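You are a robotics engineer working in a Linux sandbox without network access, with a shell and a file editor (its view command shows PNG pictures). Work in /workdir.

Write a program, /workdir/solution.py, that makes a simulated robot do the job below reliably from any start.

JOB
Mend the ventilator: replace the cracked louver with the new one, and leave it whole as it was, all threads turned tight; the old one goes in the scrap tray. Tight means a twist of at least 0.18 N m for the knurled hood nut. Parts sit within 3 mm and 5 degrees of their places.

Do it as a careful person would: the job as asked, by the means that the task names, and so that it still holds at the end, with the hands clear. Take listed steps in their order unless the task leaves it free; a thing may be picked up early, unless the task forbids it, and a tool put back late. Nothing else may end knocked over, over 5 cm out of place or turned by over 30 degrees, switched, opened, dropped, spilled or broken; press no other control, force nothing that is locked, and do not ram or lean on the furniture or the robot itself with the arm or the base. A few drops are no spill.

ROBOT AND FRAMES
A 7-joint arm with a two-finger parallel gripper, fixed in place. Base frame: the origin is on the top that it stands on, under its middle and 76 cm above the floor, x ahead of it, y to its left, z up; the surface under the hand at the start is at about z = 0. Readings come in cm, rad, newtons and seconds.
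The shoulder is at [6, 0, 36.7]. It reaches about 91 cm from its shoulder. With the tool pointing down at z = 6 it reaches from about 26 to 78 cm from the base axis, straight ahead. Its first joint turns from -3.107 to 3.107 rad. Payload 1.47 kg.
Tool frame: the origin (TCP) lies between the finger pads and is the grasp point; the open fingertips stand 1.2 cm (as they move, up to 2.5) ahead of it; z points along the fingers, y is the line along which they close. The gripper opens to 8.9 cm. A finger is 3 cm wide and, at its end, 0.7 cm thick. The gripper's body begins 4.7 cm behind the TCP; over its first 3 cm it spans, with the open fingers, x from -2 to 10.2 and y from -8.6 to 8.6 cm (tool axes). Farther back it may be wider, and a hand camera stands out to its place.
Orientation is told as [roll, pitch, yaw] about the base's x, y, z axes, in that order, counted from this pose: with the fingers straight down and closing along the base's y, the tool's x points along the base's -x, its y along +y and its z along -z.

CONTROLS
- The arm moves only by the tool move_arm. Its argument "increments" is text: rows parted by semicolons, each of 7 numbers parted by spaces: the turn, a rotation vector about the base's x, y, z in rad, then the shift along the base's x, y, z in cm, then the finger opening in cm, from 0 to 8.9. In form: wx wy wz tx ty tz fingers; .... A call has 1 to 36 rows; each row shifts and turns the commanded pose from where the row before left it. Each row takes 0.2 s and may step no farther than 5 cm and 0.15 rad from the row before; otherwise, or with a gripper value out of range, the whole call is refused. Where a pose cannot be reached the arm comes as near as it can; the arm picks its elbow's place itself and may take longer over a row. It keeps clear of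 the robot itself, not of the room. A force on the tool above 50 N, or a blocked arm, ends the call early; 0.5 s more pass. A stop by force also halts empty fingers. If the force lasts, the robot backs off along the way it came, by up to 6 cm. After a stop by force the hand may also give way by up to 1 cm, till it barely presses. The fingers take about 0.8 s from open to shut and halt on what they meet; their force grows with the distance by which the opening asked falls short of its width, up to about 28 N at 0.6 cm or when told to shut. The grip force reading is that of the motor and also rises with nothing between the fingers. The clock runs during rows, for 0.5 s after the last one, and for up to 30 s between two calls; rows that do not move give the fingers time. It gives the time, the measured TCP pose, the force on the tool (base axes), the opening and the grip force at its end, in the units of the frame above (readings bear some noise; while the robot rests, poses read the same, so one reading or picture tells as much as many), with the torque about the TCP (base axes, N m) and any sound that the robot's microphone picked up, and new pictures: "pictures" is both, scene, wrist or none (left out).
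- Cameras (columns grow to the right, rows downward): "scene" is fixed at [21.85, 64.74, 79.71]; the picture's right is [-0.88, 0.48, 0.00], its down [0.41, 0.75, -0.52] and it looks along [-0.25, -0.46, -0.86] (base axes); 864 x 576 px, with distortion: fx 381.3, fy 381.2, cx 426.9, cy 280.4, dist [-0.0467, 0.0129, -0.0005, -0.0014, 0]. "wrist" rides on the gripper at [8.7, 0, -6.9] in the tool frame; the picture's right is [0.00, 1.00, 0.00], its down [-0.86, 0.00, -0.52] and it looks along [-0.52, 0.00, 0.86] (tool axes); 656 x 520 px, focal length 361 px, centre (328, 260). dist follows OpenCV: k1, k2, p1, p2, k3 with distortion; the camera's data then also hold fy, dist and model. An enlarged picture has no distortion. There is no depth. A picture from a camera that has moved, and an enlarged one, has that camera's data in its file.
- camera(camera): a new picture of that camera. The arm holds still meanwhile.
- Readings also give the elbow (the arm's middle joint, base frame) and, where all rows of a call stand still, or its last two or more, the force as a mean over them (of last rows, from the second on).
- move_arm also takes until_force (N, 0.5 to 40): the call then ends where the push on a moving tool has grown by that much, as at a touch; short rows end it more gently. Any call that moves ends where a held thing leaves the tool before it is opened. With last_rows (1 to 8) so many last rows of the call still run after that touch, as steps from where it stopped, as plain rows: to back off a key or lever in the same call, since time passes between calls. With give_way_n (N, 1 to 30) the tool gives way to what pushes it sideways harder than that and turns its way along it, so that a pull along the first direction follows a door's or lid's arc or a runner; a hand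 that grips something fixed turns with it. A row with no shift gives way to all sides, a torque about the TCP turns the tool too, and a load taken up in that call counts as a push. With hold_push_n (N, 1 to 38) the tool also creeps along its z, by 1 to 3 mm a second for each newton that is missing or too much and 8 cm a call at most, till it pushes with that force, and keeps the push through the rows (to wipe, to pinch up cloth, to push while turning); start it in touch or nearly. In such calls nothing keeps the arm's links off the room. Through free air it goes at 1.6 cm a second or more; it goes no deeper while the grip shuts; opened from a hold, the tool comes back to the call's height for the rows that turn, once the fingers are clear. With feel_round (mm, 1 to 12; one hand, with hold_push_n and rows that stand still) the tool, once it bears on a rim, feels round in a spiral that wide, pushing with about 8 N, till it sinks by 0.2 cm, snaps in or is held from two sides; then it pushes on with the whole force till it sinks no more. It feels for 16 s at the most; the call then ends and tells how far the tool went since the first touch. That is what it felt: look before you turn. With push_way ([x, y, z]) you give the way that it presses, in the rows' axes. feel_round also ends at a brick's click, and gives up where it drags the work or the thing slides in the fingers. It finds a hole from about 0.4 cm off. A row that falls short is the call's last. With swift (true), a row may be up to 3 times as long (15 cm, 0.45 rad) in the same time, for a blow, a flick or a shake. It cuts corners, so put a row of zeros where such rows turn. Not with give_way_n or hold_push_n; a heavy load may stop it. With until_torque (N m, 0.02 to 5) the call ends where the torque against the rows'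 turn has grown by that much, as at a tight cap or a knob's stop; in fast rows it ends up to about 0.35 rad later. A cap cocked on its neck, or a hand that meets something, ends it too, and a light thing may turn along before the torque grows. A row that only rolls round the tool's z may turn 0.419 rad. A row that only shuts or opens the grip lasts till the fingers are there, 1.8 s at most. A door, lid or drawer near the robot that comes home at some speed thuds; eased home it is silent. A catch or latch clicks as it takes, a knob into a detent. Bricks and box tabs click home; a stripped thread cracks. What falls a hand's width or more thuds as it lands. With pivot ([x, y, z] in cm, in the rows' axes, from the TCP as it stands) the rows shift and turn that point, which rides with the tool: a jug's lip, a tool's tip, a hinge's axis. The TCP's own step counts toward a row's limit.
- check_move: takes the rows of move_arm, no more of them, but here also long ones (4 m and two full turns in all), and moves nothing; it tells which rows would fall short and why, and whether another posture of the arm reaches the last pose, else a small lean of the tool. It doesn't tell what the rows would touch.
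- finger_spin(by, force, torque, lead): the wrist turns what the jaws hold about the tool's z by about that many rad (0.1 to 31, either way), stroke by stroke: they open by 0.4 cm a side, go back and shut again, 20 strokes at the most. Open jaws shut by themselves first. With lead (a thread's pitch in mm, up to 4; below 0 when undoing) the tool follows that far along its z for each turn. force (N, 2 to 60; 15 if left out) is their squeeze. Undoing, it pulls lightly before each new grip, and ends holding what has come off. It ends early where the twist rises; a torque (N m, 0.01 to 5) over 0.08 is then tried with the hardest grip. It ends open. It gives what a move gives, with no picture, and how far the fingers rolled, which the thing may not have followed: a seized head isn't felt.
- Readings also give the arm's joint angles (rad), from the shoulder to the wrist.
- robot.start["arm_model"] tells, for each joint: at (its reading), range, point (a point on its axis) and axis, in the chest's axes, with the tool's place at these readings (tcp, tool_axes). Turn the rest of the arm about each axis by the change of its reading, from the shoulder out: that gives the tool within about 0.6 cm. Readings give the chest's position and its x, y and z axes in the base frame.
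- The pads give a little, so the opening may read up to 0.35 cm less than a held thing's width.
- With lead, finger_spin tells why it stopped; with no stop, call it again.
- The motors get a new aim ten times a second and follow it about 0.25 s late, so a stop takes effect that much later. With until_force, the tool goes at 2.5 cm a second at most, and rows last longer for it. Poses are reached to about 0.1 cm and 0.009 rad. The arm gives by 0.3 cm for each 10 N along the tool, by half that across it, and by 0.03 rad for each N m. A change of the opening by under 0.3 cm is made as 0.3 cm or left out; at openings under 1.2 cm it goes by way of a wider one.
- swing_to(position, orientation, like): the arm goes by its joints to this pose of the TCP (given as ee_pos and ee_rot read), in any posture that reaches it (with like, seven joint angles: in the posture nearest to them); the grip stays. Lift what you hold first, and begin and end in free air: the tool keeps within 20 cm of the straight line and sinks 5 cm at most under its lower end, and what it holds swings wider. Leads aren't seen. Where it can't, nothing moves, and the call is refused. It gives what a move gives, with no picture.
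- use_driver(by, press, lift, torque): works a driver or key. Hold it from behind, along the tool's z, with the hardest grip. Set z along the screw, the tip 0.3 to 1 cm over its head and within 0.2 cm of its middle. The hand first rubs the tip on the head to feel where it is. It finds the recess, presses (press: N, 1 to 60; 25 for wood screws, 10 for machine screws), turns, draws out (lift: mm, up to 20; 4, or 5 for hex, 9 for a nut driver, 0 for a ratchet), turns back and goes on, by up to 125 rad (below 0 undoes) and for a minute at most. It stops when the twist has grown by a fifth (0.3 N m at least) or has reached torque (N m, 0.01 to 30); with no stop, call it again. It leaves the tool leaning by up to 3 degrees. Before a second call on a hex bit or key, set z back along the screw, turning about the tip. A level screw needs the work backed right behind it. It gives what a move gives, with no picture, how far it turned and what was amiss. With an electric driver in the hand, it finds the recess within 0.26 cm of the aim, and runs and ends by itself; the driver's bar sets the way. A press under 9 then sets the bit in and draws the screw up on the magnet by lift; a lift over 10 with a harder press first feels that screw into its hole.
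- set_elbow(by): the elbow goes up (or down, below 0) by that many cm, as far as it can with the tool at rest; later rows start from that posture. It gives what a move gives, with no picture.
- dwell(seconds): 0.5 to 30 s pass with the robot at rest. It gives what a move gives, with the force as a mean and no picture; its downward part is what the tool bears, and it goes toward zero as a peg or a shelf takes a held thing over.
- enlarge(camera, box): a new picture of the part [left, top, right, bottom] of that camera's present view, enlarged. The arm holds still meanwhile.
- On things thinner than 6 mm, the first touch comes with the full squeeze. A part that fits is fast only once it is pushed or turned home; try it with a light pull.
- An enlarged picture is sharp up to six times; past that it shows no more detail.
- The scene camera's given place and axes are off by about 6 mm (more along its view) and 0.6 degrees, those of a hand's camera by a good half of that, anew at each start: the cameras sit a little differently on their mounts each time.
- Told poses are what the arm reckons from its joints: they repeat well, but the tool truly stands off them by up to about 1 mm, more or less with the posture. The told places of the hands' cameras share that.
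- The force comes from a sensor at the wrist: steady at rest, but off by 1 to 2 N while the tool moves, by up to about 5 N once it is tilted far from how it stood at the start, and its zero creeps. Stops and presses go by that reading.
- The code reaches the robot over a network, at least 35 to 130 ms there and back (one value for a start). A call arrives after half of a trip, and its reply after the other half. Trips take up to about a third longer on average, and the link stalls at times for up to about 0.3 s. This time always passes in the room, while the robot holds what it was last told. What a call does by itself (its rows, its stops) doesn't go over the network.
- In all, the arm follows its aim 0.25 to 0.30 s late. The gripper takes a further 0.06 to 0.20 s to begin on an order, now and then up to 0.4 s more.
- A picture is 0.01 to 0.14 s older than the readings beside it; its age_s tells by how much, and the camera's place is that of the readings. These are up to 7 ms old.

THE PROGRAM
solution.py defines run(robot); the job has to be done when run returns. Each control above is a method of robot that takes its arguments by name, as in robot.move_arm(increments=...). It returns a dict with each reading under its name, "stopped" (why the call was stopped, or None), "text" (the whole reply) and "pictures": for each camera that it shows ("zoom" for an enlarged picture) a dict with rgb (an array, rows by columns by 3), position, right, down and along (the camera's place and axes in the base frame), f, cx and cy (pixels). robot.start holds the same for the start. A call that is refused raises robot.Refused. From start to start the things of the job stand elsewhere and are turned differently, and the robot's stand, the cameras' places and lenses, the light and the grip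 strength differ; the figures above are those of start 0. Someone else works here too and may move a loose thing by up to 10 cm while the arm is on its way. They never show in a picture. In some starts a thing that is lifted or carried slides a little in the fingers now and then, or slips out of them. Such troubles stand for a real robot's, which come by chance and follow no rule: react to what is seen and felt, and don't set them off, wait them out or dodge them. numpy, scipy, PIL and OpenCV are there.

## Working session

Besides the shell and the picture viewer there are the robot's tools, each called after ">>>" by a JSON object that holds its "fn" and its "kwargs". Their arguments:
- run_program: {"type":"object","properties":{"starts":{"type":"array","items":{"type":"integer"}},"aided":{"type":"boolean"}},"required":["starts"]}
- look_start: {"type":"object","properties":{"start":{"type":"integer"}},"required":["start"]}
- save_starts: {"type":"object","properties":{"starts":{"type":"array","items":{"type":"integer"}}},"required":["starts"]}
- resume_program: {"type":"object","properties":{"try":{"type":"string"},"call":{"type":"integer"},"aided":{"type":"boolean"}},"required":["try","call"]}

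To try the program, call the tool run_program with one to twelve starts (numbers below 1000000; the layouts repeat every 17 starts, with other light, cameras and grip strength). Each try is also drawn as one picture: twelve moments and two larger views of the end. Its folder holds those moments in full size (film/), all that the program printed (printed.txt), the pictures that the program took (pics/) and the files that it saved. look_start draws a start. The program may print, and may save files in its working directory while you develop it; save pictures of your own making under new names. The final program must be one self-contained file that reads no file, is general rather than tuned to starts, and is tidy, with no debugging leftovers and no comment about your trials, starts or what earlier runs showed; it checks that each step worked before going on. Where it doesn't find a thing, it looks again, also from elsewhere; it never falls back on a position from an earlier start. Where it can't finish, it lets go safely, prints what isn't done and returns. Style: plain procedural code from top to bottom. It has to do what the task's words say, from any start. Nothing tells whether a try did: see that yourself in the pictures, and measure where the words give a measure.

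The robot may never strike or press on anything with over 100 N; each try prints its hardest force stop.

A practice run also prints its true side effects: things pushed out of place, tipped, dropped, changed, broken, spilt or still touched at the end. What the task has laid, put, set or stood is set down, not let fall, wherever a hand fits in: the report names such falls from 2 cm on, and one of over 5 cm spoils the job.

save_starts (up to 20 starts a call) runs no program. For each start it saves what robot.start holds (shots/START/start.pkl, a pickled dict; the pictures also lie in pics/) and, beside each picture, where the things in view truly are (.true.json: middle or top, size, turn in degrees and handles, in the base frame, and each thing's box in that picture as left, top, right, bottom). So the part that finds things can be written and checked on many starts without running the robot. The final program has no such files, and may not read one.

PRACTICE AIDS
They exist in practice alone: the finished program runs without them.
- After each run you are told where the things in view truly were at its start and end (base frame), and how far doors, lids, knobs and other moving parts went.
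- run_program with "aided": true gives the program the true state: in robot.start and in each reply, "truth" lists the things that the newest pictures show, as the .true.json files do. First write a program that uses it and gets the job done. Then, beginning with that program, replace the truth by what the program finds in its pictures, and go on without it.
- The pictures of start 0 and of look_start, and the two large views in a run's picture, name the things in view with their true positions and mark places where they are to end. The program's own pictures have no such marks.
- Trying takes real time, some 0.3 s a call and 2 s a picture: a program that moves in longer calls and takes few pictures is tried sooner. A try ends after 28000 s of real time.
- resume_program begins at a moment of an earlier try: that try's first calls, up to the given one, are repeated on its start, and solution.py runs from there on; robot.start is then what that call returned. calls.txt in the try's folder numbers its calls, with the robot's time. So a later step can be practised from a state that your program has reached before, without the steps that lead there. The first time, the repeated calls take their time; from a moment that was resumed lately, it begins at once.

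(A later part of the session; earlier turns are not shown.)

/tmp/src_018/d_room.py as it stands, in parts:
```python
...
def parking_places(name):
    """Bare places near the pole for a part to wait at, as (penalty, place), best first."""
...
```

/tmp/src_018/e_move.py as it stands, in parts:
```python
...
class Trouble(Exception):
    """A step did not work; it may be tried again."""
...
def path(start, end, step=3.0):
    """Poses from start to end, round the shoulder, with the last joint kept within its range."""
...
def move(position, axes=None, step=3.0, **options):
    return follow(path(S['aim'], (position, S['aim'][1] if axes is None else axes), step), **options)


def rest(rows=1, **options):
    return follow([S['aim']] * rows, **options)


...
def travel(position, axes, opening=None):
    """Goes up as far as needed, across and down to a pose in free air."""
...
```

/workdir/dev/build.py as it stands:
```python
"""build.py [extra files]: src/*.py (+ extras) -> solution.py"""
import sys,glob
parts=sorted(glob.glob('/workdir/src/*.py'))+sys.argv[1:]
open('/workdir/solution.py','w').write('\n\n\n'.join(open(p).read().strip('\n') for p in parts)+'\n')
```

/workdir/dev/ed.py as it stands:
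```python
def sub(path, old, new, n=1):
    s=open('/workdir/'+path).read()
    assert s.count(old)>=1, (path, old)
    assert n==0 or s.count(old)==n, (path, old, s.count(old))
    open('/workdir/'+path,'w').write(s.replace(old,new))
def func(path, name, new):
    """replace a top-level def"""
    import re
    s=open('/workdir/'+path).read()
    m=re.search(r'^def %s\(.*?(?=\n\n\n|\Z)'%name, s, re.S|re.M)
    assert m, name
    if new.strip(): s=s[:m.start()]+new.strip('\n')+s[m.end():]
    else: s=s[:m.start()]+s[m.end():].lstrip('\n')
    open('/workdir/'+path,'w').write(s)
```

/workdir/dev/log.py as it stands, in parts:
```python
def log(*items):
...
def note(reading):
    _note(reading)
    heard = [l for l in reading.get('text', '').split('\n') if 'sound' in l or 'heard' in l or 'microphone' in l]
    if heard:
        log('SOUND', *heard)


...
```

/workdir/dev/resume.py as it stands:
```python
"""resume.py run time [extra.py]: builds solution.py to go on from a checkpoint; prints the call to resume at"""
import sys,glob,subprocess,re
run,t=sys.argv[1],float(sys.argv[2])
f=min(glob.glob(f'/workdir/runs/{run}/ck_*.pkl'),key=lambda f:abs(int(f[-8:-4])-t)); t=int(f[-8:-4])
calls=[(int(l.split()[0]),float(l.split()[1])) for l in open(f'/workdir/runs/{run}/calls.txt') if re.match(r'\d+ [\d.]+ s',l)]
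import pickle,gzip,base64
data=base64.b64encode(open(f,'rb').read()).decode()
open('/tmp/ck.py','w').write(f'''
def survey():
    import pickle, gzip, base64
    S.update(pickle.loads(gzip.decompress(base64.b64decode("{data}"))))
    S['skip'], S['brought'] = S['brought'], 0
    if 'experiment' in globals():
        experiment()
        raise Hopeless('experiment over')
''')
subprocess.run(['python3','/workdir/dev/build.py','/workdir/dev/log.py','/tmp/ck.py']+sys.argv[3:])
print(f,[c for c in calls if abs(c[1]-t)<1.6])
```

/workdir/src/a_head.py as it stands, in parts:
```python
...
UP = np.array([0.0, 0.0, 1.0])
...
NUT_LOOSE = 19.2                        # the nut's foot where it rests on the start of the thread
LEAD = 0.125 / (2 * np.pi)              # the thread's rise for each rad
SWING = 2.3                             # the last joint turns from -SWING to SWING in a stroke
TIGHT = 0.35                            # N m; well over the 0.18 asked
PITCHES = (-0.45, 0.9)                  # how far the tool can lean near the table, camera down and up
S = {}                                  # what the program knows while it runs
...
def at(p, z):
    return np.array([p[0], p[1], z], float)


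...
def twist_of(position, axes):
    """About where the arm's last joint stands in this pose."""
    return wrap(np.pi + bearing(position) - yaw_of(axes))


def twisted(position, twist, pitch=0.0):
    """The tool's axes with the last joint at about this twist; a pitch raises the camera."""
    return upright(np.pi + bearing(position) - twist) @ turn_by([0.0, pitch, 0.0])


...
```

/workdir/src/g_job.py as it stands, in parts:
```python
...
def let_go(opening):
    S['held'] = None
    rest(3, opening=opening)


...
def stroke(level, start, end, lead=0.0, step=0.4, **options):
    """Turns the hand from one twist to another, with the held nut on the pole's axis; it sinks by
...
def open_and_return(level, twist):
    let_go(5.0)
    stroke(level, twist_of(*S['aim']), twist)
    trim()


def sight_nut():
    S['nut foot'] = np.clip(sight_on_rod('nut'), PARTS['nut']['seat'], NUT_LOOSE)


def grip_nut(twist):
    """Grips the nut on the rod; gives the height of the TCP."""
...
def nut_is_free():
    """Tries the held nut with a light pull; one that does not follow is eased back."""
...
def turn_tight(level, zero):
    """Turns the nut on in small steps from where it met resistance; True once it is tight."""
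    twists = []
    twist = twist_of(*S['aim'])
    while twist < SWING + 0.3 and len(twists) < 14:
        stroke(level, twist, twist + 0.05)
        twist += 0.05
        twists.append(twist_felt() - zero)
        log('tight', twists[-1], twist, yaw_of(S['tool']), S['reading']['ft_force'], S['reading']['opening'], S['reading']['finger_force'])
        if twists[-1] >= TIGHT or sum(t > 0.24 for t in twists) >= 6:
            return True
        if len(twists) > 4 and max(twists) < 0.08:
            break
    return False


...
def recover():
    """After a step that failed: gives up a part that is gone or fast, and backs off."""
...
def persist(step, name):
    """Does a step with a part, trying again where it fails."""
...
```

View /workdir/runs/023_start114/film.png

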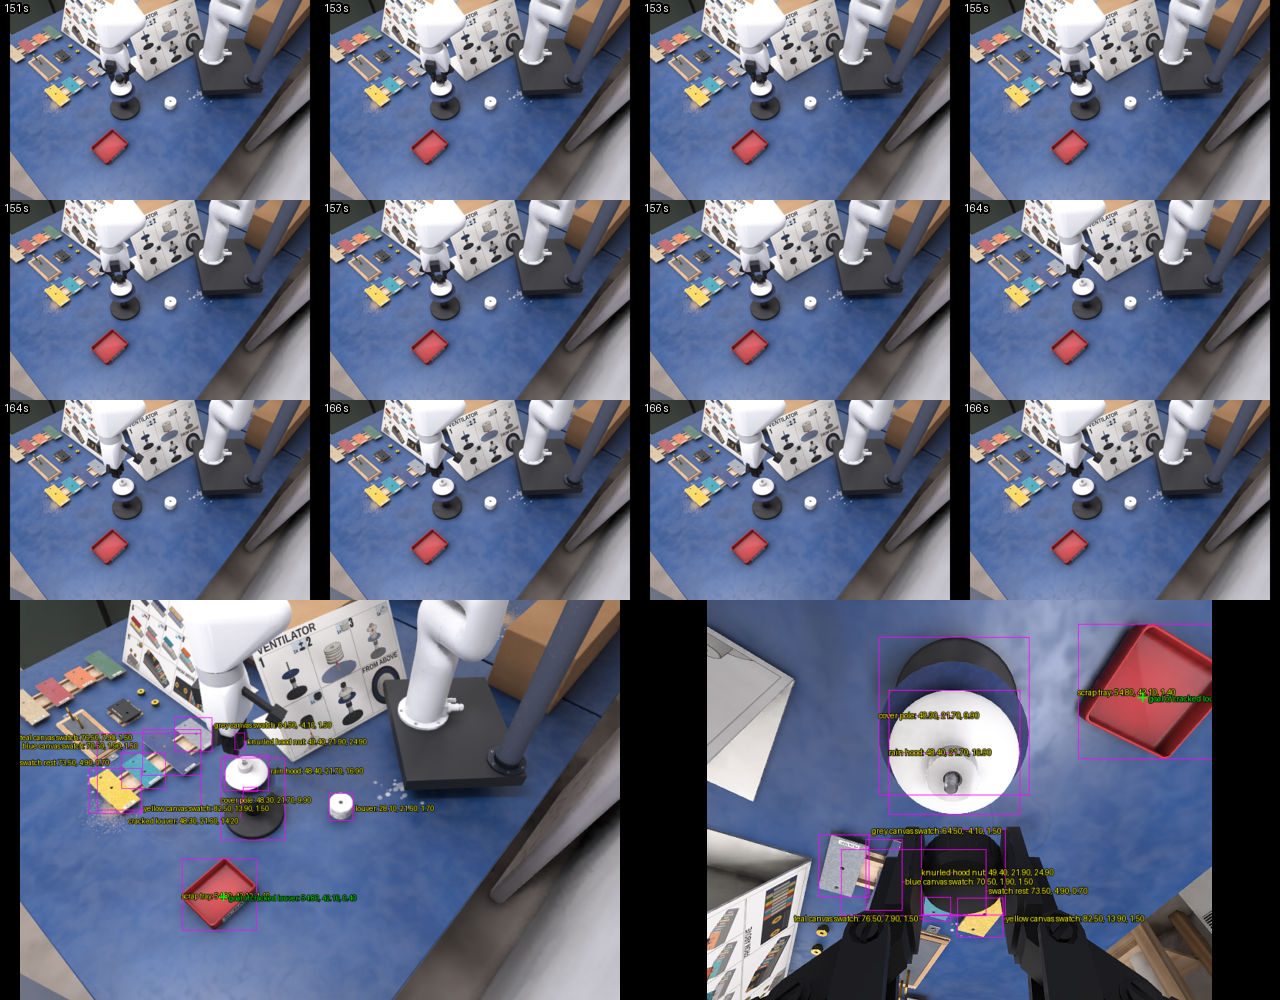

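```bash
cd /workdir && cat > dev/x_spin.py <<'EOF'
def show(tag):
    r = S['reading']
    print(tag, '%.0f' % r['clock'], r['ee_pos'], 'F', r['ft_force'], 'T', r['wrist_torque'], 'op', r['opening'], (r['stopped'] or '')[:300])
def tr(names=('cover pole', 'knurled hood nut')):
    print('   truth', [(x['centre'], x['yaw']) for x in S['robot'].camera(camera='scene')['truth'] if x['name'] in names])
class Spy:
    def __init__(s, r): s.r = r; s.Refused = r.Refused
    def camera(s, **k): return s.r.camera(**k)
    def move_arm(s, **k):
        rows = np.array([[float(x) for x in r.split()] for r in k['increments'].split(';')])
        print('   rows', len(rows), rows.sum(0).round(2), {a: b for a, b in k.items() if a != 'increments'})
        return s.r.move_arm(**k)
def experiment():
    S['robot'] = Spy(S['robot'])
    S['aim'] = S['tcp'], S['tool']; S['opening'] = 0.0; S['pole'] = np.array([49.34, 21.99, 0])
    level = S['tcp'][2]
    tr()
    for k in range(3):
        stroke(level, twist_of(*S['aim']), -SWING, LEAD, 0.15, until_torque=0.15); show('turn'); print(S['reading']['text']); tr()
        free = nut_is_free(); show('pull %s' % free); tr()
        if free: break
def withdraw(): pass
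EOF
python3 dev/resume.py 018_start114 30 dev/x_spin.py
```

```text
/workdir/runs/018_start114/ck_0030.pkl [(13, 29.1), (14, 30.0)]
```

>>> {"fn": "resume_program", "kwargs": {"try": "018_start114", "call": 71, "aided": true}}

```text
start 114: the program ran to its end; ended at 166 s after 10 calls; force stops 0; side effects: wj hood nut is still touched; picture: runs/024_start114/film.png
truly, at the start (base frame, cm): cover pole middle [49.3, 21.9, 9.9], turned -120.0 degrees; louver middle [28.1, 21.6, 1.7], turned -66.0 degrees; rain hood middle [49.3, 21.9, 16.9], turned -120.0 degrees; knurled hood nut middle [49.3, 21.9, 19.7], turned -120.0 degrees; cracked louver middle [49.3, 21.9, 14.2], turned -120.0 degrees; scrap tray top [54.8, 42.1, 0.4], turned -135.0 degrees; cover pole leaflet middle [27.1, -13.5, 13.3], turned -146.0 degrees; grey canvas swatch middle [64.5, -4.1, 1.5], turned 135.0 degrees
truly, at the end (base frame, cm): cover pole middle [49.2, 22.0, 9.9], turned -112.0 degrees; louver middle [28.1, 21.6, 1.7], turned -66.0 degrees; rain hood middle [49.2, 22.0, 16.9], turned -113.0 degrees; knurled hood nut middle [49.3, 22.0, 25.0], turned -46.0 degrees; cracked louver middle [49.2, 22.0, 14.2], turned -112.0 degrees; scrap tray top [54.8, 42.1, 0.4], turned -135.0 degrees; scrap tray middle [54.8, 42.1, 1.4], turned -135.0 degrees; blue canvas swatch middle [70.5, 1.9, 1.5], turned 135.0 degrees; grey canvas swatch middle [64.5, -4.1, 1.5], turned 135.0 degrees; swatch rest middle [73.5, 4.9, 0.7], turned 135.0 degrees; teal canvas swatch middle [76.5, 7.9, 1.5], turned 135.0 degrees; yellow canvas swatch middle [82.5, 13.9, 1.5], turned 135.0 degrees
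   truth [([49.3, 21.9, 9.9], -119.0), ([49.3, 21.9, 20.4], 68.0)]
   rows 6 [ 0.    0.    0.73 -0.03  0.03  0.01  0.  ] {'until_torque': 0.15}
turn 155 [49.29, 22.05, 21.99] F [0.4, 0.7, -0.2] T [0.05, 0.02, -0.01] op 3.36 stopped in row 5: the torque grew by the amount asked; the commanded pose is now the measured one
clock: 154.9
ee_pos: [49.29, 22.05, 21.99]
ee_rot: [0.007, 0.004, 1.723]
ft_force: [0.4, 0.7, -0.2]
wrist_torque: [0.05, 0.02, -0.01]
opening: 3.36
finger_force: 27.4
joint angles: [0.84, 0.211, -0.38, 2.124, 0.105, 0.833, 1.815]
elbow: [14.7, 6.8, 64.3]
joints allow a turn about the tool's z of: [1.222, -4.887]
chest position: [0.0, -0.02, 36.68]
chest axes: [[1.0, 0.0, 0.0], [0.0, 1.0, 0.0], [0.0, 0.0, 1.0]]
stopped in row 5: the torque grew by the amount asked; the commanded pose is now the measured one
   truth [([49.2, 22.0, 9.9], -112.0), ([49.2, 22.0, 20.4], 74.0)]
   rows 7 [0.  0.  0.  0.  0.  0.5 0. ] {'until_force': 3.5}
   rows 1 [0.   0.   0.   0.01 0.03 0.   0.  ] {}
pull False 157 [49.28, 22.02, 21.99] F [0.5, 0.0, -0.4] T [0.03, 0.04, -0.01] op 3.36 
   truth [([49.2, 22.0, 9.9], -112.0), ([49.2, 22.0, 20.4], 74.0)]
   rows 30 [ 0.01 -0.01  4.19  0.05 -0.06  4.17  0.  ] {'until_torque': 0.15}
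turn 164 [49.39, 21.99, 26.12] F [0.2, 0.1, -0.4] T [-0.02, 0.04, 0.01] op 3.36 
clock: 164.0
ee_pos: [49.39, 21.99, 26.12]
ee_rot: [-0.002, -0.004, -0.373]
ft_force: [0.2, 0.1, -0.4]
wrist_torque: [-0.02, 0.04, 0.01]
opening: 3.36
finger_force: 27.9
joint angles: [0.504, 0.129, -0.035, 2.084, 0.002, 0.929, -2.299]
elbow: [13.91, 4.2, 65.08]
joints allow a turn about the tool's z of: [5.411, -0.698]
chest position: [0.0, -0.02, 36.68]
chest axes: [[1.0, 0.0, 0.0], [0.0, 1.0, 0.0], [0.0, 0.0, 1.0]]
   truth [([49.2, 22.0, 9.9], -112.0), ([49.3, 22.0, 24.5], -46.0)]
   rows 7 [0.  0.  0.  0.  0.  0.5 0. ] {'until_force': 3.5}
pull True 166 [49.38, 21.96, 26.61] F [0.1, -0.1, -0.8] T [0.0, 0.02, -0.01] op 3.36 
   truth [([49.2, 22.0, 9.9], -112.0), ([49.3, 22.0, 25.0], -46.0)]
Stopped: experiment over. Not done: take the nut off; take the hood off; put the cracked louver in the scrap tray; put the new louver on; put the hood on; screw the nut on tight.
```

```bash
cd /workdir && grep -n "^def stroke" -A12 solution.py; grep -n "^def experiment" -A12 solution.py | cut -c1-200; grep -n "^SWING\|^LEAD" solution.py; diff solution.py runs/024_start114/solution.py | head -5
```

```text
1353:def stroke(level, start, end, lead=0.0, step=0.4, **options):
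1354-    """Turns the hand from one twist to another, with the held nut on the pole's axis; it sinks by
1355-    lead for each rad."""
1356-    across = S['in hand'][0][0] if S['held'] else 0.0
1357-    poses = []
1358-    for twist in np.linspace(start, end, int(np.ceil(abs(end - start) / step)) + 1):
1359-        axes = twisted(S['pole'], twist)
1360-        poses.append((at(S['pole'], level - lead * (twist - start)) - across * axes[:, 0], axes))
1361-    return follow(path(S['aim'], poses[0]) + poses[1:], **options)
1362-
1363-
1364-def open_and_return(level, twist):
1365-    let_go(5.0)
1646:def experiment():
1647-    S['robot'] = Spy(S['robot'])
1648-    S['aim'] = S['tcp'], S['tool']; S['opening'] = 0.0; S['pole'] = np.array([49.34, 21.99, 0])
1649-    level = S['tcp'][2]
1650-    tr()
1651-    for k in range(3):
1652-        stroke(level, twist_of(*S['aim']), -SWING, LEAD, 0.15, until_torque=0.15); show('turn'); print(S['reading']['text']); tr()
1653-        free = nut_is_free(); show('pull %s' % free); tr()
1654-        if free: break
1655-def withdraw(): pass
38:LEAD = 0.125 / (2 * np.pi)              # the thread's rise for each rad
39:SWING = 2.3                             # the last joint turns from -SWING to SWING in a stroke
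```

```bash
cd /workdir && cat > /tmp/f.py <<'EOF'
import numpy as np, os
os.chdir('/tmp')
g={}; exec(open('/workdir/solution.py').read(),g); S=g['S']
class R:
    class Refused(Exception): pass
    def move_arm(s,**k):
        rows=np.array([[float(x) for x in r.split()] for r in k['increments'].split(';')]); print(len(rows),rows.sum(0).round(2)); print(rows[:3].round(2))
        return dict(rd,stopped=None)
rd=dict(ee_pos=[49.29,22.05,21.99],ee_rot=[0.007,0.004,1.723],opening=3.36,clock=0,text='',stopped=None)
S.update(robot=R(),held=None,opening=0.,pole=np.array([49.34,21.99,0])); g['note'](rd)
print(g['twist_of'](*S['aim']), g['SWING'], g['LEAD'])
g['stroke'](21.99,g['twist_of'](*S['aim']),-2.3,g['LEAD'],0.15)
EOF
python3 /tmp/f.py; grep -n "level" solution.py | tail -20 | cut -c1-160; cat runs/024_start114/printed.txt | head -5
```

```text
1.8897246285136315 2.3 0.019894367886486918
29 [ 0.01 -0.01  4.19  0.05 -0.06  0.08  0.  ]
[[ 0.01 -0.01 -0.    0.05 -0.06  0.    0.  ]
 [-0.    0.    0.15  0.    0.    0.    0.  ]
 [ 0.    0.    0.15  0.    0.    0.    0.  ]]
1279:        travel(position + level * UP, axes)
1282:        elif level == 8 and apart(S['tray'][0], centre) < 1.0:
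1335:    level = height_on_rod(view, name)
1336:    if level is None:
1340:    return level
1353:def stroke(level, start, end, lead=0.0, step=0.4, **options):
1360:        poses.append((at(S['pole'], level - lead * (twist - start)) - across * axes[:, 0], axes))
1364:def open_and_return(level, twist):
1366:    stroke(level, twist_of(*S['aim']), twist)
1405:        level = grip_nut(SWING)
1407:            stops += not stroke(level, SWING, -SWING, LEAD, 0.15, until_torque=0.15)
1410:                stroke(level, SWING, SWING - 0.4, LEAD, 0.1)
1411:            stops += not stroke(level, twist_of(*S['aim']), -SWING, LEAD)
1419:        open_and_return(level + rise, SWING)
1427:def turn_tight(level, zero):
1432:        stroke(level, twist, twist + 0.05)
1462:        level = grip_nut(-SWING)
1464:        if not stroke(level, -SWING, SWING, LEAD, step, until_torque=0.12) and turn_tight(S['tcp'][2], zero):
1649:    level = S['tcp'][2]
1652:        stroke(level, twist_of(*S['aim']), -SWING, LEAD, 0.15, until_torque=0.15); show('turn'); print(S['reading']['text']); tr()
   truth [([49.3, 21.9, 9.9], -119.0), ([49.3, 21.9, 20.4], 68.0)]
   rows 6 [ 0.    0.    0.73 -0.03  0.03  0.01  0.  ] {'until_torque': 0.15}
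turn 155 [49.29, 22.05, 21.99] F [0.4, 0.7, -0.2] T [0.05, 0.02, -0.01] op 3.36 stopped in row 5: the torque grew by the amount asked; the commanded pose is now the measured one
clock: 154.9
ee_pos: [49.29, 22.05, 21.99]
```

```bash
cd /workdir && python3 - <<'EOF'
import sys; sys.path.insert(0,'/workdir/dev')
from ed import *
sub('dev/resume.py',"""    S['skip'], S['brought'] = S['brought'], 0
""","""    S['skip'], S['brought'] = S['brought'], 0
    S.setdefault('caught', False)
    note(S['reading'])
    if np.linalg.norm(S['aim'][0] - S['tcp']) > 0.5:
        S['aim'] = S['tcp'], S['tool']
""")
EOF
cat > dev/x_base.py <<'EOF'
def tr(names=('cover pole', 'knurled hood nut')):
    return [(x['centre'], x['yaw'], x.get('tilt')) for x in S['robot'].camera(camera='scene')['truth'] if x['name'] in names]
def show(tag):
    r = S['reading']
    print(tag, 'z', r['ee_pos'][2], 'F', r['ft_force'], 'T', r['wrist_torque'][2], 'op', r['opening'], (r['stopped'] or '')[:17], tr())
def withdraw(): pass
EOF
cat > dev/x_spin.py <<'EOF'
def experiment():
    S['opening'] = 0.0; S['pole'] = np.array([49.34, 21.99, 0])
    level = S['tcp'][2]; t = twist_of(*S['aim'])
    show('start')
    for k in range(4):
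        stroke(level, t, t + 0.1, LEAD); t += 0.1; show('on')
    for k in range(10):
        stroke(level, t, t - 0.1, LEAD); t -= 0.1; show('off')
    for k in range(4):
        move(S['aim'][0] + 0.1 * UP); show('up')
EOF
python3 dev/resume.py 018_start114 30 dev/x_base.py dev/x_spin.py
```

```text
/workdir/runs/018_start114/ck_0030.pkl [(13, 29.1), (14, 30.0)]
```

>>> {"fn": "resume_program", "kwargs": {"try": "018_start114", "call": 71, "aided": true}}

```text
start 114: the program ran to its end; ended at 173 s after 37 calls; force stops 0; side effects: wj hood nut is still touched; picture: runs/025_start114/film.png
truly, at the start (base frame, cm): cover pole middle [49.3, 21.9, 9.9], turned -120.0 degrees; louver middle [28.1, 21.6, 1.7], turned -66.0 degrees; rain hood middle [49.3, 21.9, 16.9], turned -120.0 degrees; knurled hood nut middle [49.3, 21.9, 19.7], turned -120.0 degrees; cracked louver middle [49.3, 21.9, 14.2], turned -120.0 degrees; scrap tray top [54.8, 42.1, 0.4], turned -135.0 degrees; cover pole leaflet middle [27.1, -13.5, 13.3], turned -146.0 degrees; grey canvas swatch middle [64.5, -4.1, 1.5], turned 135.0 degrees
truly, at the end (base frame, cm): cover pole middle [49.3, 21.8, 9.9], turned -120.0 degrees; louver middle [28.1, 21.6, 1.7], turned -66.0 degrees; rain hood middle [49.2, 21.8, 16.9], turned -120.0 degrees; knurled hood nut middle [49.3, 21.8, 20.8], turned 102.0 degrees; cracked louver middle [49.2, 21.8, 14.2], turned -120.0 degrees; scrap tray top [54.8, 42.1, 0.4], turned -135.0 degrees; scrap tray middle [54.8, 42.1, 1.4], turned -135.0 degrees; blue canvas swatch middle [70.5, 1.9, 1.5], turned 135.0 degrees; grey canvas swatch middle [64.5, -4.1, 1.5], turned 135.0 degrees; swatch rest middle [73.5, 4.9, 0.7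], turned 135.0 degrees; teal canvas swatch middle [76.5, 7.9, 1.5], turned 135.0 degrees; yellow canvas swatch middle [82.5, 13.9, 1.5], turned 135.0 degrees; cover pole leaflet middle [27.1, -13.5, 13.3], turned -146.0 degrees
start z 22.03 F [0.9, 2.4, 1.9] T 0.03 op 3.36  [([49.3, 21.9, 9.9], -119.0, 0), ([49.3, 21.9, 20.4], 68.0, 0)]
on z 22.02 F [2.9, 2.7, 0.7] T 0.02 op 3.36  [([49.3, 21.9, 9.9], -120.0, 0), ([49.3, 21.9, 20.4], 62.0, 0)]
on z 22.01 F [1.0, 1.6, 2.0] T 0.02 op 3.36  [([49.3, 21.8, 9.9], -120.0, 0), ([49.3, 21.8, 20.4], 56.0, 0)]
on z 22.01 F [3.8, 1.8, -0.3] T 0.03 op 3.36  [([49.3, 21.8, 9.9], -120.0, 0), ([49.3, 21.8, 20.4], 50.0, 0)]
on z 22.02 F [3.7, 1.0, -0.1] T 0.03 op 3.36  [([49.3, 21.8, 9.9], -120.0, 0), ([49.2, 21.8, 20.4], 45.0, 0)]
off z 22.02 F [3.8, 1.9, 0.2] T -0.03 op 3.36  [([49.3, 21.8, 9.9], -120.0, 0), ([49.2, 21.8, 20.4], 50.0, 0)]
off z 22.02 F [3.8, 2.0, 0.1] T -0.02 op 3.36  [([49.3, 21.8, 9.9], -120.0, 0), ([49.3, 21.8, 20.4], 56.0, 0)]
off z 22.02 F [3.5, 1.8, -0.1] T -0.03 op 3.36  [([49.3, 21.8, 9.9], -120.0, 0), ([49.3, 21.8, 20.4], 62.0, 0)]
off z 22.03 F [0.3, 0.1, 0.6] T -0.01 op 3.36  [([49.3, 21.8, 9.9], -120.0, 0), ([49.3, 21.8, 20.4], 68.0, 0)]
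off z 22.03 F [-0.1, 0.1, 1.6] T 0.0 op 3.36  [([49.3, 21.8, 9.9], -120.0, 0), ([49.3, 21.8, 20.4], 73.0, 0)]
off z 22.03 F [0.3, 0.5, 2.1] T -0.01 op 3.36  [([49.3, 21.8, 9.9], -120.0, 0), ([49.3, 21.8, 20.4], 79.0, 0)]
off z 22.02 F [0.0, 0.3, 2.4] T -0.02 op 3.36  [([49.3, 21.8, 9.9], -120.0, 0), ([49.3, 21.8, 20.4], 85.0, 0)]
off z 22.02 F [0.4, 0.7, 2.5] T 0.0 op 3.36  [([49.3, 21.8, 9.9], -120.0, 0), ([49.3, 21.8, 20.4], 90.0, 0)]
off z 22.02 F [0.2, 0.3, 2.5] T -0.02 op 3.36  [([49.3, 21.8, 9.9], -120.0, 0), ([49.3, 21.8, 20.4], 96.0, 0)]
off z 22.02 F [0.1, -0.1, 2.2] T 0.0 op 3.36  [([49.3, 21.8, 9.9], -120.0, 0), ([49.3, 21.8, 20.4], 102.0, 0)]
up z 22.02 F [0.1, -0.4, 0.1] T -0.01 op 3.36  [([49.3, 21.8, 9.9], -120.0, 0), ([49.3, 21.8, 20.4], 102.0, 0)]
up z 22.1 F [0.1, 0.1, -0.4] T 0.0 op 3.36  [([49.3, 21.8, 9.9], -120.0, 0), ([49.3, 21.8, 20.5], 102.0, 0)]
up z 22.3 F [0.3, 0.0, -0.4] T -0.01 op 3.36  [([49.3, 21.8, 9.9], -120.0, 0), ([49.3, 21.8, 20.7], 102.0, 0)]
up z 22.38 F [0.4, -0.3, -0.7] T -0.01 op 3.36  [([49.3, 21.8, 9.9], -120.0, 0), ([49.3, 21.8, 20.8], 102.0, 0)]
Stopped: experiment over. Not done: take the nut off; take the hood off; put the cracked louver in the scrap tray; put the new louver on; put the hood on; screw the nut on tight.
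```

```bash
cd /workdir && cat > dev/x_spin.py <<'EOF'
def experiment():
    S['opening'] = 0.0; S['pole'] = np.array([49.34, 21.99, 0])
    level = S['tcp'][2]
    show('start')
    for k in range(3):
        ok = stroke(level, twist_of(*S['aim']), -SWING, LEAD, 0.15, until_torque=0.15); show('off %.2f' % twist_of(*S['aim']))
        if ok: break
        t = twist_of(*S['aim'])
        stroke(level, t, t + 0.5, LEAD, 0.15, until_torque=0.15); show('on')
    print(nut_is_free()); show('pull')
EOF
python3 dev/resume.py 018_start114 30 dev/x_base.py dev/x_spin.py
```

```text
/workdir/runs/018_start114/ck_0030.pkl [(13, 29.1), (14, 30.0)]
```

>>> {"fn": "resume_program", "kwargs": {"try": "018_start114", "call": 71, "aided": true}}

```text
start 114: the program ran to its end; ended at 166 s after 9 calls; force stops 0; side effects: wj hood nut is still touched; picture: runs/026_start114/film.png
truly, at the start (base frame, cm): cover pole middle [49.3, 21.9, 9.9], turned -120.0 degrees; louver middle [28.1, 21.6, 1.7], turned -66.0 degrees; rain hood middle [49.3, 21.9, 16.9], turned -120.0 degrees; knurled hood nut middle [49.3, 21.9, 19.7], turned -120.0 degrees; cracked louver middle [49.3, 21.9, 14.2], turned -120.0 degrees; scrap tray top [54.8, 42.1, 0.4], turned -135.0 degrees; cover pole leaflet middle [27.1, -13.5, 13.3], turned -146.0 degrees; grey canvas swatch middle [64.5, -4.1, 1.5], turned 135.0 degrees
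truly, at the end (base frame, cm): cover pole middle [49.2, 21.9, 9.9], turned -108.0 degrees; louver middle [28.1, 21.6, 1.7], turned -66.0 degrees; rain hood middle [49.2, 21.9, 16.9], turned -108.0 degrees; knurled hood nut middle [49.4, 22.0, 21.0], turned -43.0 degrees; cracked louver middle [49.2, 21.9, 14.2], turned -108.0 degrees; scrap tray top [54.8, 42.1, 0.4], turned -135.0 degrees; scrap tray middle [54.8, 42.1, 1.4], turned -135.0 degrees; blue canvas swatch middle [70.5, 1.9, 1.5], turned 135.0 degrees; grey canvas swatch middle [64.5, -4.1, 1.5], turned 135.0 degrees; swatch rest middle [73.5, 4.9, 0.7], turned 135.0 degrees; teal canvas swatch middle [76.5, 7.9, 1.5], turned 135.0 degrees; yellow canvas swatch middle [82.5, 13.9, 1.5], turned 135.0 degrees; cover pole leaflet middle [27.1, -13.5, 13.3], turned -146.0 degrees
start z 22.03 F [0.9, 2.4, 1.9] T 0.03 op 3.36  [([49.3, 21.9, 9.9], -119.0, 0), ([49.3, 21.9, 20.4], 68.0, 0)]
off 1.97 z 21.96 F [-0.1, -0.2, -0.4] T -0.01 op 3.32 stopped in row 5: [([49.2, 21.9, 9.9], -107.0, 0), ([49.2, 21.9, 20.4], 73.0, 0)]
on z 21.97 F [-3.1, -2.1, -0.5] T 0.02 op 3.32  [([49.2, 21.9, 9.9], -108.0, 0), ([49.3, 21.9, 20.4], 44.0, 0)]
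off -2.30 z 22.02 F [-3.0, -0.6, -0.6] T 0.0 op 3.32  [([49.2, 21.9, 9.9], -108.0, 0), ([49.3, 21.9, 20.5], -42.0, 0)]
True
pull z 22.58 F [0.3, -0.4, -0.7] T -0.01 op 3.32  [([49.2, 21.9, 9.9], -108.0, 0), ([49.4, 22.0, 21.0], -43.0, 0)]
Stopped: experiment over. Not done: take the nut off; take the hood off; put the cracked louver in the scrap tray; put the new louver on; put the hood on; screw the nut on tight.
```

```bash
cd /workdir && cat > /tmp/e.py <<'EOF'
import sys; sys.path.insert(0,'/workdir/dev')
from ed import *
J='src/g_job.py'
func(J,'unscrew','''
def undo_gently(level):
    """An undoing stroke near the thread's end.  A nut that resists there would turn the pole along,
    so it is turned on a little, which sets it right."""
    for _ in range(2):
        if stroke(level, twist_of(*S['aim']), -SWING, LEAD, 0.15, until_torque=0.15):
            return True
        twist = twist_of(*S['aim'])
        stroke(level, twist, twist + 0.5, LEAD, 0.15, until_torque=0.15)
    return False


def unscrew():
    """Turns the nut off its thread, stroke by stroke, and ends holding it."""
    travel(at(S['pole'], 25.5), twisted(S['pole'], SWING), 5.0)
    for count in range(18):
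        if count % 3 == 0:
            sight_nut()
        level = grip_nut(SWING)
        near_end = S['nut foot'] > NUT_LOOSE - 0.25
        if count == 0 and not near_end:
            stroke(level, SWING, SWING - 0.4, LEAD, 0.1)
        if not (undo_gently(level) if near_end else stroke(level, twist_of(*S['aim']), -SWING, LEAD)):
            raise Trouble('the nut does not turn')
        if near_end and nut_is_free():
            return
        S['nut foot'] = min(S['nut foot'] + 2 * SWING * LEAD, NUT_LOOSE)
        open_and_return(level + 2 * SWING * LEAD, SWING)
    raise Trouble('the nut does not come off')
''')
EOF
python3 /tmp/e.py
tail -3 runs/018_start115/calls.txt; tail -12 runs/018_start115/log.txt; ls runs/018_start115/ck*
cat > dev/x_tight.py <<'EOF'
def experiment():
    S.update(held=None, opening=5.0); S['on'] = ['new louver', 'hood', 'nut']; S['nut foot'] = 18.5
    travel(at(S['pole'], 25.5), twisted(S['pole'], 1.0), 5.0)
    sight_nut(); show('free')
    level = grip_nut(1.0); t = 1.0; show('grip')
    for k in range(16):
        stroke(level, t, t - 0.025); t -= 0.025; show('off')
EOF
python3 dev/resume.py 018_start115 400 dev/x_base.py dev/x_tight.py
```

```text
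211 429.4 s move_arm
212 430.3 s move_arm
213 431.9 s move_arm
310 pole [44.49 27.88 -0.04 -0.03] 0.89
315 find rod nut [0.00 0.00] 0.03
332 pole [44.49 27.86 -0.02 -0.04] 0.82
332 on rod nut 0.60 19.10
366 pole [44.51 27.86 -0.02 -0.04] 0.82
366 on rod nut 0.59 18.82
404 pole [44.51 27.88 -0.02 -0.05] 0.83
404 on rod nut 0.60 18.56
425 tight 0.32 -1.18 -1.31 [-1.90 -2.90 1.30] 3.28 27.60
426 tight 0.35 -1.13 -1.36 [-0.30 -1.00 0.50] 3.28 27.60
430 pole [44.48 27.95 -0.00 -0.06] 0.84
430 on rod nut 0.68 18.47
runs/018_start115/ck_0031.pkl
runs/018_start115/ck_0163.pkl
runs/018_start115/ck_0191.pkl
runs/018_start115/ck_0226.pkl
runs/018_start115/ck_0239.pkl
runs/018_start115/ck_0262.pkl
runs/018_start115/ck_0275.pkl
runs/018_start115/ck_0291.pkl
runs/018_start115/ck_0303.pkl
/workdir/runs/018_start115/ck_0303.pkl [(155, 302.4), (156, 303.2)]
```

>>> {"fn": "resume_program", "kwargs": {"try": "018_start115", "call": 213, "aided": true}}

```text
start 115: the program ran to its end; ended at 462 s after 38 calls; force stops 0; side effects: wj hood nut is still touched; picture: runs/027_start115/film.png
truly, at the start (base frame, cm): cover pole middle [44.4, 27.8, 9.9], turned -105.0 degrees; louver middle [24.4, 38.9, 1.7], turned 22.0 degrees; rain hood middle [44.4, 27.8, 16.9], turned -105.0 degrees; knurled hood nut middle [44.4, 27.8, 19.7], turned -105.0 degrees; cracked louver middle [44.4, 27.8, 14.2], turned -105.0 degrees; scrap tray top [58.3, 45.6, 0.4], turned -135.0 degrees
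truly, at the end (base frame, cm): cover pole middle [44.5, 27.9, 9.9], turned -106.0 degrees; louver middle [44.4, 27.9, 14.2], turned -20.0 degrees; rain hood middle [44.5, 27.9, 16.9], turned -106.0 degrees; knurled hood nut middle [44.5, 27.9, 19.7], turned 109.0 degrees; cracked louver middle [58.2, 45.8, 2.1], turned -151.0 degrees; scrap tray middle [58.3, 45.6, 1.4], turned -135.0 degrees; grey canvas swatch middle [68.0, -0.6, 1.5], turned 135.0 degrees; blue canvas swatch middle [74.0, 5.4, 1.5], turned 135.0 degrees; cover pole leaflet middle [33.2, -11.6, 13.3], turned -144.0 degrees; swatch rest middle [77.1, 8.5, 0.7], turned 135.0 degrees; teal canvas swatch middle [80.0, 11.4, 1.5], turned 135.0 degrees
free z 25.45 F [0.3, -0.4, 0.0] T 0.01 op 5.0  [([44.5, 27.9, 9.9], -106.0, 0), ([44.5, 27.9, 19.7], 88.0, 0)]
grip z 21.3 F [-0.3, -0.9, 1.6] T 0.05 op 3.31  [([44.5, 27.9, 9.9], -106.0, 0), ([44.5, 27.9, 19.7], 88.0, 0)]
off z 21.3 F [0.0, -0.1, 0.0] T -0.29 op 3.31  [([44.5, 27.9, 9.9], -106.0, 0), ([44.5, 27.9, 19.7], 88.0, 0)]
off z 21.3 F [0.4, 0.3, 0.3] T -0.23 op 3.31  [([44.5, 27.9, 9.9], -106.0, 0), ([44.5, 27.9, 19.7], 89.0, 0)]
off z 21.3 F [-0.4, -0.8, 1.2] T -0.25 op 3.31  [([44.5, 27.9, 9.9], -106.0, 0), ([44.5, 27.9, 19.7], 91.0, 0)]
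off z 21.3 F [0.5, 0.0, -0.1] T -0.18 op 3.31  [([44.5, 27.9, 9.9], -106.0, 0), ([44.5, 27.9, 19.7], 92.0, 0)]
off z 21.3 F [0.4, -0.1, 0.0] T -0.18 op 3.31  [([44.5, 27.9, 9.9], -106.0, 0), ([44.5, 27.9, 19.7], 94.0, 0)]
off z 21.3 F [-0.4, -1.0, 1.5] T -0.18 op 3.31  [([44.5, 27.9, 9.9], -106.0, 0), ([44.5, 27.9, 19.7], 95.0, 0)]
off z 21.3 F [0.0, -0.4, 1.0] T -0.14 op 3.31  [([44.5, 27.9, 9.9], -106.0, 0), ([44.5, 27.9, 19.7], 96.0, 0)]
off z 21.3 F [-0.4, -0.7, 0.1] T -0.12 op 3.31  [([44.5, 27.9, 9.9], -106.0, 0), ([44.5, 27.9, 19.7], 98.0, 0)]
off z 21.3 F [0.6, 0.4, 0.1] T -0.07 op 3.31  [([44.5, 27.9, 9.9], -106.0, 0), ([44.5, 27.9, 19.7], 99.0, 0)]
off z 21.3 F [-0.2, -0.4, 0.2] T -0.11 op 3.31  [([44.5, 27.9, 9.9], -106.0, 0), ([44.5, 27.9, 19.7], 101.0, 0)]
off z 21.3 F [0.2, -0.1, 0.0] T -0.08 op 3.31  [([44.5, 27.9, 9.9], -106.0, 0), ([44.5, 27.9, 19.7], 102.0, 0)]
off z 21.3 F [0.1, -0.3, 0.2] T -0.08 op 3.31  [([44.5, 27.9, 9.9], -106.0, 0), ([44.5, 27.9, 19.7], 104.0, 0)]
off z 21.3 F [0.1, -0.2, 0.1] T -0.09 op 3.31  [([44.5, 27.9, 9.9], -106.0, 0), ([44.5, 27.9, 19.7], 105.0, 0)]
off z 21.3 F [0.0, -0.1, 0.2] T -0.03 op 3.31  [([44.5, 27.9, 9.9], -106.0, 0), ([44.5, 27.9, 19.7], 106.0, 0)]
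off z 21.3 F [0.3, 0.0, 0.1] T -0.05 op 3.31  [([44.5, 27.9, 9.9], -106.0, 0), ([44.5, 27.9, 19.7], 108.0, 0)]
off z 21.3 F [0.2, 0.0, -0.1] T -0.06 op 3.31  [([44.5, 27.9, 9.9], -106.0, 0), ([44.5, 27.9, 19.7], 109.0, 0)]
Stopped: experiment over. Not done: take the nut off; take the hood off; put the cracked louver in the scrap tray; put the new louver on; put the hood on; screw the nut on tight.
```

```bash
cd /workdir && for r in runs/01[468]_start*; do echo $r $(grep " tight " $r/log.txt | awk '{printf "%s ", $3}') "|" $(grep " tight " $r/log.txt | tail -1 | awk '{print $NF}'); done
```

```text
runs/014_start0 |
runs/014_start1 |
runs/014_start11 |
runs/014_start12 |
runs/014_start3 |
runs/014_start4 |
runs/014_start7 |
runs/014_start9 |
runs/016_start102 |
runs/016_start103 0.26 0.32 0.34 0.25 0.38 | 0.38
runs/016_start104 0.19 0.22 0.33 0.26 0.31 0.34 0.36 | 0.36
runs/016_start106 0.19 0.25 0.30 0.28 0.40 | 0.40
runs/016_start107 0.12 0.10 0.24 0.22 0.34 0.40 | 0.40
runs/016_start3 |
runs/018_start108 0.20 0.21 0.11 0.24 0.36 | 28.30
runs/018_start109 0.24 0.22 0.36 | 28.00
runs/018_start110 0.14 0.22 0.27 0.32 0.37 | 28.00
runs/018_start111 0.15 0.15 0.23 0.25 0.27 0.40 | 28.00
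runs/018_start112 0.25 0.28 0.19 0.28 0.40 | 28.00
runs/018_start113 0.22 0.27 0.32 0.37 | 28.20
runs/018_start114 0.19 0.23 0.17 0.29 0.28 0.17 0.16 0.35 | 27.70
runs/018_start115 0.32 0.35 | 27.60
runs/018_start116 0.19 0.25 0.30 0.37 | 24.90
runs/018_start117 0.18 0.21 0.13 0.27 0.22 0.28 0.37 | 27.90grep: runs/014_start0/log.txt: No such file or directory
grep: runs/014_start0/log.txt: No such file or directory
grep: runs/014_start1/log.txt: No such file or directory
grep: runs/014_start1/log.txt: No such file or directory
grep: runs/014_start11/log.txt: No such file or directory
grep: runs/014_start11/log.txt: No such file or directory
grep: runs/014_start12/log.txt: No such file or directory
grep: runs/014_start12/log.txt: No such file or directory
grep: runs/014_start3/log.txt: No such file or directory
grep: runs/014_start3/log.txt: No such file or directory
grep: runs/014_start4/log.txt: No such file or directory
grep: runs/014_start4/log.txt: No such file or directory
grep: runs/014_start7/log.txt: No such file or directory
grep: runs/014_start7/log.txt: No such file or directory
grep: runs/014_start9/log.txt: No such file or directory
grep: runs/014_start9/log.txt: No such file or directory
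```

```bash
cd /workdir && cat > /tmp/e.py <<'EOF'
import sys; sys.path.insert(0,'/workdir/dev')
from ed import *
J='src/g_job.py'
sub(J,"if twists[-1] >= TIGHT or sum(t > 0.24 for t in twists) >= 6:","if len(twists) > 3 and (np.mean(twists[-3:]) >= TIGHT or sum(t > 0.8 * TIGHT for t in twists) >= 6):")
sub('src/a_head.py',"TIGHT = 0.35 ","TIGHT = 0.3  ")
EOF
python3 /tmp/e.py
cat > dev/x_drop.py <<'EOF'
TRUE = {'nut': 'knurled hood nut', 'hood': 'rain hood', 'new louver': 'louver', 'cracked louver': 'cracked louver'}
def drop_test(name, cases):
    for pitch, z in cases:
        persist(take, name)
        log('TEST drop', pitch, z)
        place = parking_places(name)[0][1]
        axes = twisted(place, 0.0, pitch)
        travel(at(place, z), axes)
        S['last seen'][name] = place
        let_go(8.0)
        rest(5)
        log('TRUTH', tr((TRUE[name],)))
        print('dropped', pitch, z, tr((TRUE[name],)), '%.0f' % S['reading']['clock'])
        recover()
        try:
            persist(take, name)
        finally:
            log('TRUTH', tr((TRUE[name],)))
            print('   then', tr((TRUE[name],)), '%.0f' % S['reading']['clock'])
_sd = set_down
def set_down(*a):
    name = S['held']
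    try: _sd(*a)
    finally: log('TRUTH', tr((TRUE[name],)), S['loose'].get(name))
EOF
cat > /tmp/x.py <<'EOF'
def experiment():
    S['skip'] = 0
    drop_test('nut', [(0.9, 8), (0.9, 20), (0.5, 15)])
EOF
python3 dev/resume.py 018_start115 291 dev/x_base.py dev/x_drop.py /tmp/x.py
```

```text
/workdir/runs/018_start115/ck_0291.pkl [(148, 289.8), (149, 290.7)]
```

>>> {"fn": "resume_program", "kwargs": {"try": "018_start115", "call": 149, "aided": true}}

```text
start 115: the program ran to its end; ended at 624 s after 230 calls; force stops 0; side effects: none; picture: runs/028_start115/film.png
truly, at the start (base frame, cm): cover pole middle [44.4, 27.8, 9.9], turned -105.0 degrees; louver middle [24.4, 38.9, 1.7], turned 22.0 degrees; rain hood middle [44.4, 27.8, 16.9], turned -105.0 degrees; knurled hood nut middle [44.4, 27.8, 19.7], turned -105.0 degrees; cracked louver middle [44.4, 27.8, 14.2], turned -105.0 degrees; scrap tray top [58.3, 45.6, 0.4], turned -135.0 degrees
truly, at the end (base frame, cm): 
dropped 0.9 8 [([44.7, 54.3, 1.2], -83.0, 180)] 309
   then [([39.9, 45.8, 6.1], -136.0, 0)] 433
dropped 0.9 20 [] 443
Trying again: the nut is not where it was
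Trying again: the fingers missed the nut
Trying again: the fingers missed the nut
Trying again: the fingers missed the nut
Trying again: the fingers missed the nut
Trying again: the fingers missed the nut
Trying again: the fingers missed the nut
Trying again: the fingers missed the nut
Trying again: the fingers missed the nut
Trying again: the fingers missed the nut
   then [] 623
Stopped: the nut could not be brought to its place. Not done: take the nut off; take the hood off; put the cracked louver in the scrap tray; put the new louver on; put the hood on; screw the nut on tight.
```

```bash
cd /workdir && grep -v "held?" runs/028_start115/log.txt | cut -c1-260
```

```text
291 STEP nut take
295 part nut 0.69 0.65 [38.02 45.96 0.00] [0.00 0.00 1.00]
303 held nut 0.84 [-0.02 0.00 2.79] [0.00 -0.00 -1.00]
303 TEST drop 0.90 8
309 TRUTH [[[44.70 54.30 1.20] -83.00 180]]
311 STEP nut take
329 spots [[0.69 44.50 54.00 0.00] [0.65 39.00 27.00 0.00] [0.57 49.00 31.00 0.00] [0.46 39.50 31.00 0.00] [0.51 50.00 27.00 0.00] [0.44 41.00 23.50 0.00]]
341 tumbled nut [[0.68 44.60 54.30 0.90 0.00 0.00 -1.00] [0.62 44.80 54.30 1.40 0.00 0.00 1.00] [0.46 44.90 54.20 1.70 0.41 -0.57 0.71] [0.46 45.00 54.50 1.70 -0.84 -0.54 0.00] [0.45 44.80 54.50 1.70 -0.52 0.48 0.71]]
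341   free 0.72 [44.67 54.33 1.09] [-0.03 0.01 -1.00]
341   free 0.63 [44.76 54.31 1.31] [0.08 0.19 0.98]
341   free 0.51 [44.79 54.28 1.50] [0.29 -0.52 0.80]
341   free 0.42 [44.84 54.40 1.29] [-0.82 -0.58 -0.02]
349 part nut 0.62 0.83 [44.69 54.39 2.30] [0.00 0.00 -1.00]
356 held nut 0.72 [-0.42 0.00 1.13] [0.44 -0.00 0.90]
364 park [40.00 46.00 0.00] 0.07 0.03
370 set down nut -0.32
382 tumbled nut [[0.56 39.70 45.60 1.70 0.86 0.51 0.00] [0.36 39.80 45.60 1.70 0.98 0.20 0.00] [0.35 39.80 45.60 1.70 -0.91 -0.42 0.00] [0.34 39.80 45.60 1.70 0.63 -0.32 0.71] [0.32 39.80 45.70 1.70 0.47 -0.52 0.71]]
382   free 0.59 [39.71 45.56 1.63] [0.87 0.50 -0.01]
382   free 0.60 [39.71 45.56 1.63] [0.86 0.50 -0.01]
382   free 0.49 [39.73 45.55 1.92] [-0.89 -0.40 0.23]
382   free 0.35 [39.89 45.65 1.83] [0.58 -0.23 0.78]
382 TRUTH [[[39.70 45.50 1.70] -59.00 90]] [nut [38.55 44.87 1.66] [0.86 0.51 0.00]]
388 part nut 0.70 0.92 [38.39 44.93 1.66] [0.88 0.48 0.00]
396 held nut 0.76 [-0.84 -0.00 1.88] [0.90 -0.00 -0.43]
401 park [40.00 46.00 0.00] 0.02 0.00
406 set down nut 0.70
410 part nut 0.20 0.64 [45.41 33.57 0.00] [0.00 0.00 1.00]
419 tumbled nut [[0.82 40.00 45.90 1.40 0.00 0.00 1.00] [0.47 40.20 46.10 1.70 -0.50 -0.86 0.00] [0.45 40.30 46.00 1.70 -0.84 -0.54 0.00] [0.43 40.30 45.90 1.70 -1.00 -0.09 0.00] [0.43 40.10 45.90 1.70 0.36 0.61 0.71]]
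419 TRUTH [[[40.00 45.80 1.20] -136.00 0]] [nut [40.02 45.86 0.00] [0.00 0.00 1.00]]
425 part nut 0.73 0.71 [40.00 45.88 0.00] [0.00 0.00 1.00]
433 held nut 0.83 [0.01 0.00 2.84] [-0.00 -0.00 -1.00]
433 TRUTH [[[39.90 45.80 6.10] -136.00 0]]
433 STEP nut take
434 held nut 0.84 [0.01 0.00 2.84] [-0.00 -0.00 -1.00]
434 TEST drop 0.90 20
441 SOUND heard: thud
443 TRUTH []
444 STEP nut take
463 spots [[0.82 36.00 48.50 0.00] [0.73 39.00 26.50 0.00] [0.85 29.50 -5.00 0.00] [0.67 46.50 32.50 0.00] [0.72 26.00 69.50 0.00] [0.45 38.50 28.00 12.50] [0.68 43.00 -4.50 0.00]]
474 tumbled nut [[0.55 36.50 48.70 1.40 0.00 0.00 1.00] [0.54 36.50 48.70 1.70 -0.71 0.01 0.71] [0.54 36.50 48.70 1.70 -0.41 -0.58 0.71] [0.53 36.40 48.70 1.70 -0.54 0.46 0.71] [0.49 36.50 48.80 1.70 0.02 -0.71 0.71]]
474   free 0.58 [36.40 48.70 2.18] [-0.26 -0.23 0.94]
474   free 0.55 [36.40 48.71 2.18] [-0.65 0.06 0.75]
474   free 0.56 [36.41 48.73 2.22] [-0.42 -0.49 0.77]
474   free 0.54 [36.42 48.69 1.74] [-0.40 0.58 0.71]
479 part nut 0.31 0.29 [36.48 48.78 0.00] [0.00 0.00 1.00]
479 TROUBLE the nut is not where it was [33.49 44.24 37.42] 5.99 None
489 spots [[1.01 36.00 48.50 0.00] [0.76 49.50 29.00 0.00] [0.73 39.50 26.50 0.00] [0.49 39.50 31.00 0.00] [0.47 44.00 34.00 0.00] [0.49 4.50 48.00 0.00]]
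497 tumbled nut [[0.59 36.40 48.70 1.70 0.41 -0.57 0.71] [0.56 36.40 48.70 1.70 -0.71 0.04 0.71] [0.55 36.40 48.70 1.70 -0.60 0.37 0.71] [0.53 36.40 48.70 1.70 -0.66 -0.26 0.71] [0.48 36.50 48.70 1.40 0.00 0.00 1.00]]
497   free 0.01 [36.39 48.73 2.19] [0.35 -0.55 0.75]
497   free 0.57 [36.38 48.69 1.86] [-0.64 0.05 0.77]
497   free 0.57 [36.41 48.70 1.94] [-0.61 0.30 0.73]
497   free 0.56 [36.40 48.72 2.17] [-0.61 -0.20 0.76]
502 part nut 0.86 0.69 [35.80 49.50 0.71] [0.42 -0.57 0.71]
511 TROUBLE the fingers missed the nut [33.59 45.24 29.40] 5.92 None
517 part nut 0.69 0.54 [35.89 49.41 0.71] [0.44 -0.55 0.71]
526 TROUBLE the fingers missed the nut [33.66 45.00 30.10] 5.92 None
530 part nut 0.80 0.74 [35.79 49.43 0.71] [0.46 -0.54 0.71]
539 TROUBLE the fingers missed the nut [33.78 44.80 29.83] 5.92 None
545 part nut 0.83 0.67 [35.86 49.38 0.71] [0.46 -0.54 0.71]
554 TROUBLE the fingers missed the nut [33.94 44.66 30.65] 5.92 None
560 part nut 0.62 0.52 [35.77 49.42 0.71] [0.47 -0.53 0.71]
568 TROUBLE the fingers missed the nut [33.96 44.34 31.52] 5.92 None
573 part nut 0.83 0.74 [35.81 49.40 0.71] [0.48 -0.52 0.71]
582 TROUBLE the fingers missed the nut [34.06 44.31 30.58] 5.92 None
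587 part nut 0.70 0.54 [35.78 49.40 0.71] [0.49 -0.51 0.71]
595 TROUBLE the fingers missed the nut [34.09 44.21 29.81] 5.99 None
601 part nut 0.59 0.50 [35.82 49.35 0.71] [0.50 -0.50 0.71]
609 TROUBLE the fingers missed the nut [34.11 44.00 30.51] 5.92 None
615 part nut 0.70 0.55 [35.75 49.33 0.71] [0.50 -0.50 0.71]
623 TROUBLE the fingers missed the nut [34.08 43.85 31.27] 5.92 None
623 TRUTH []
```

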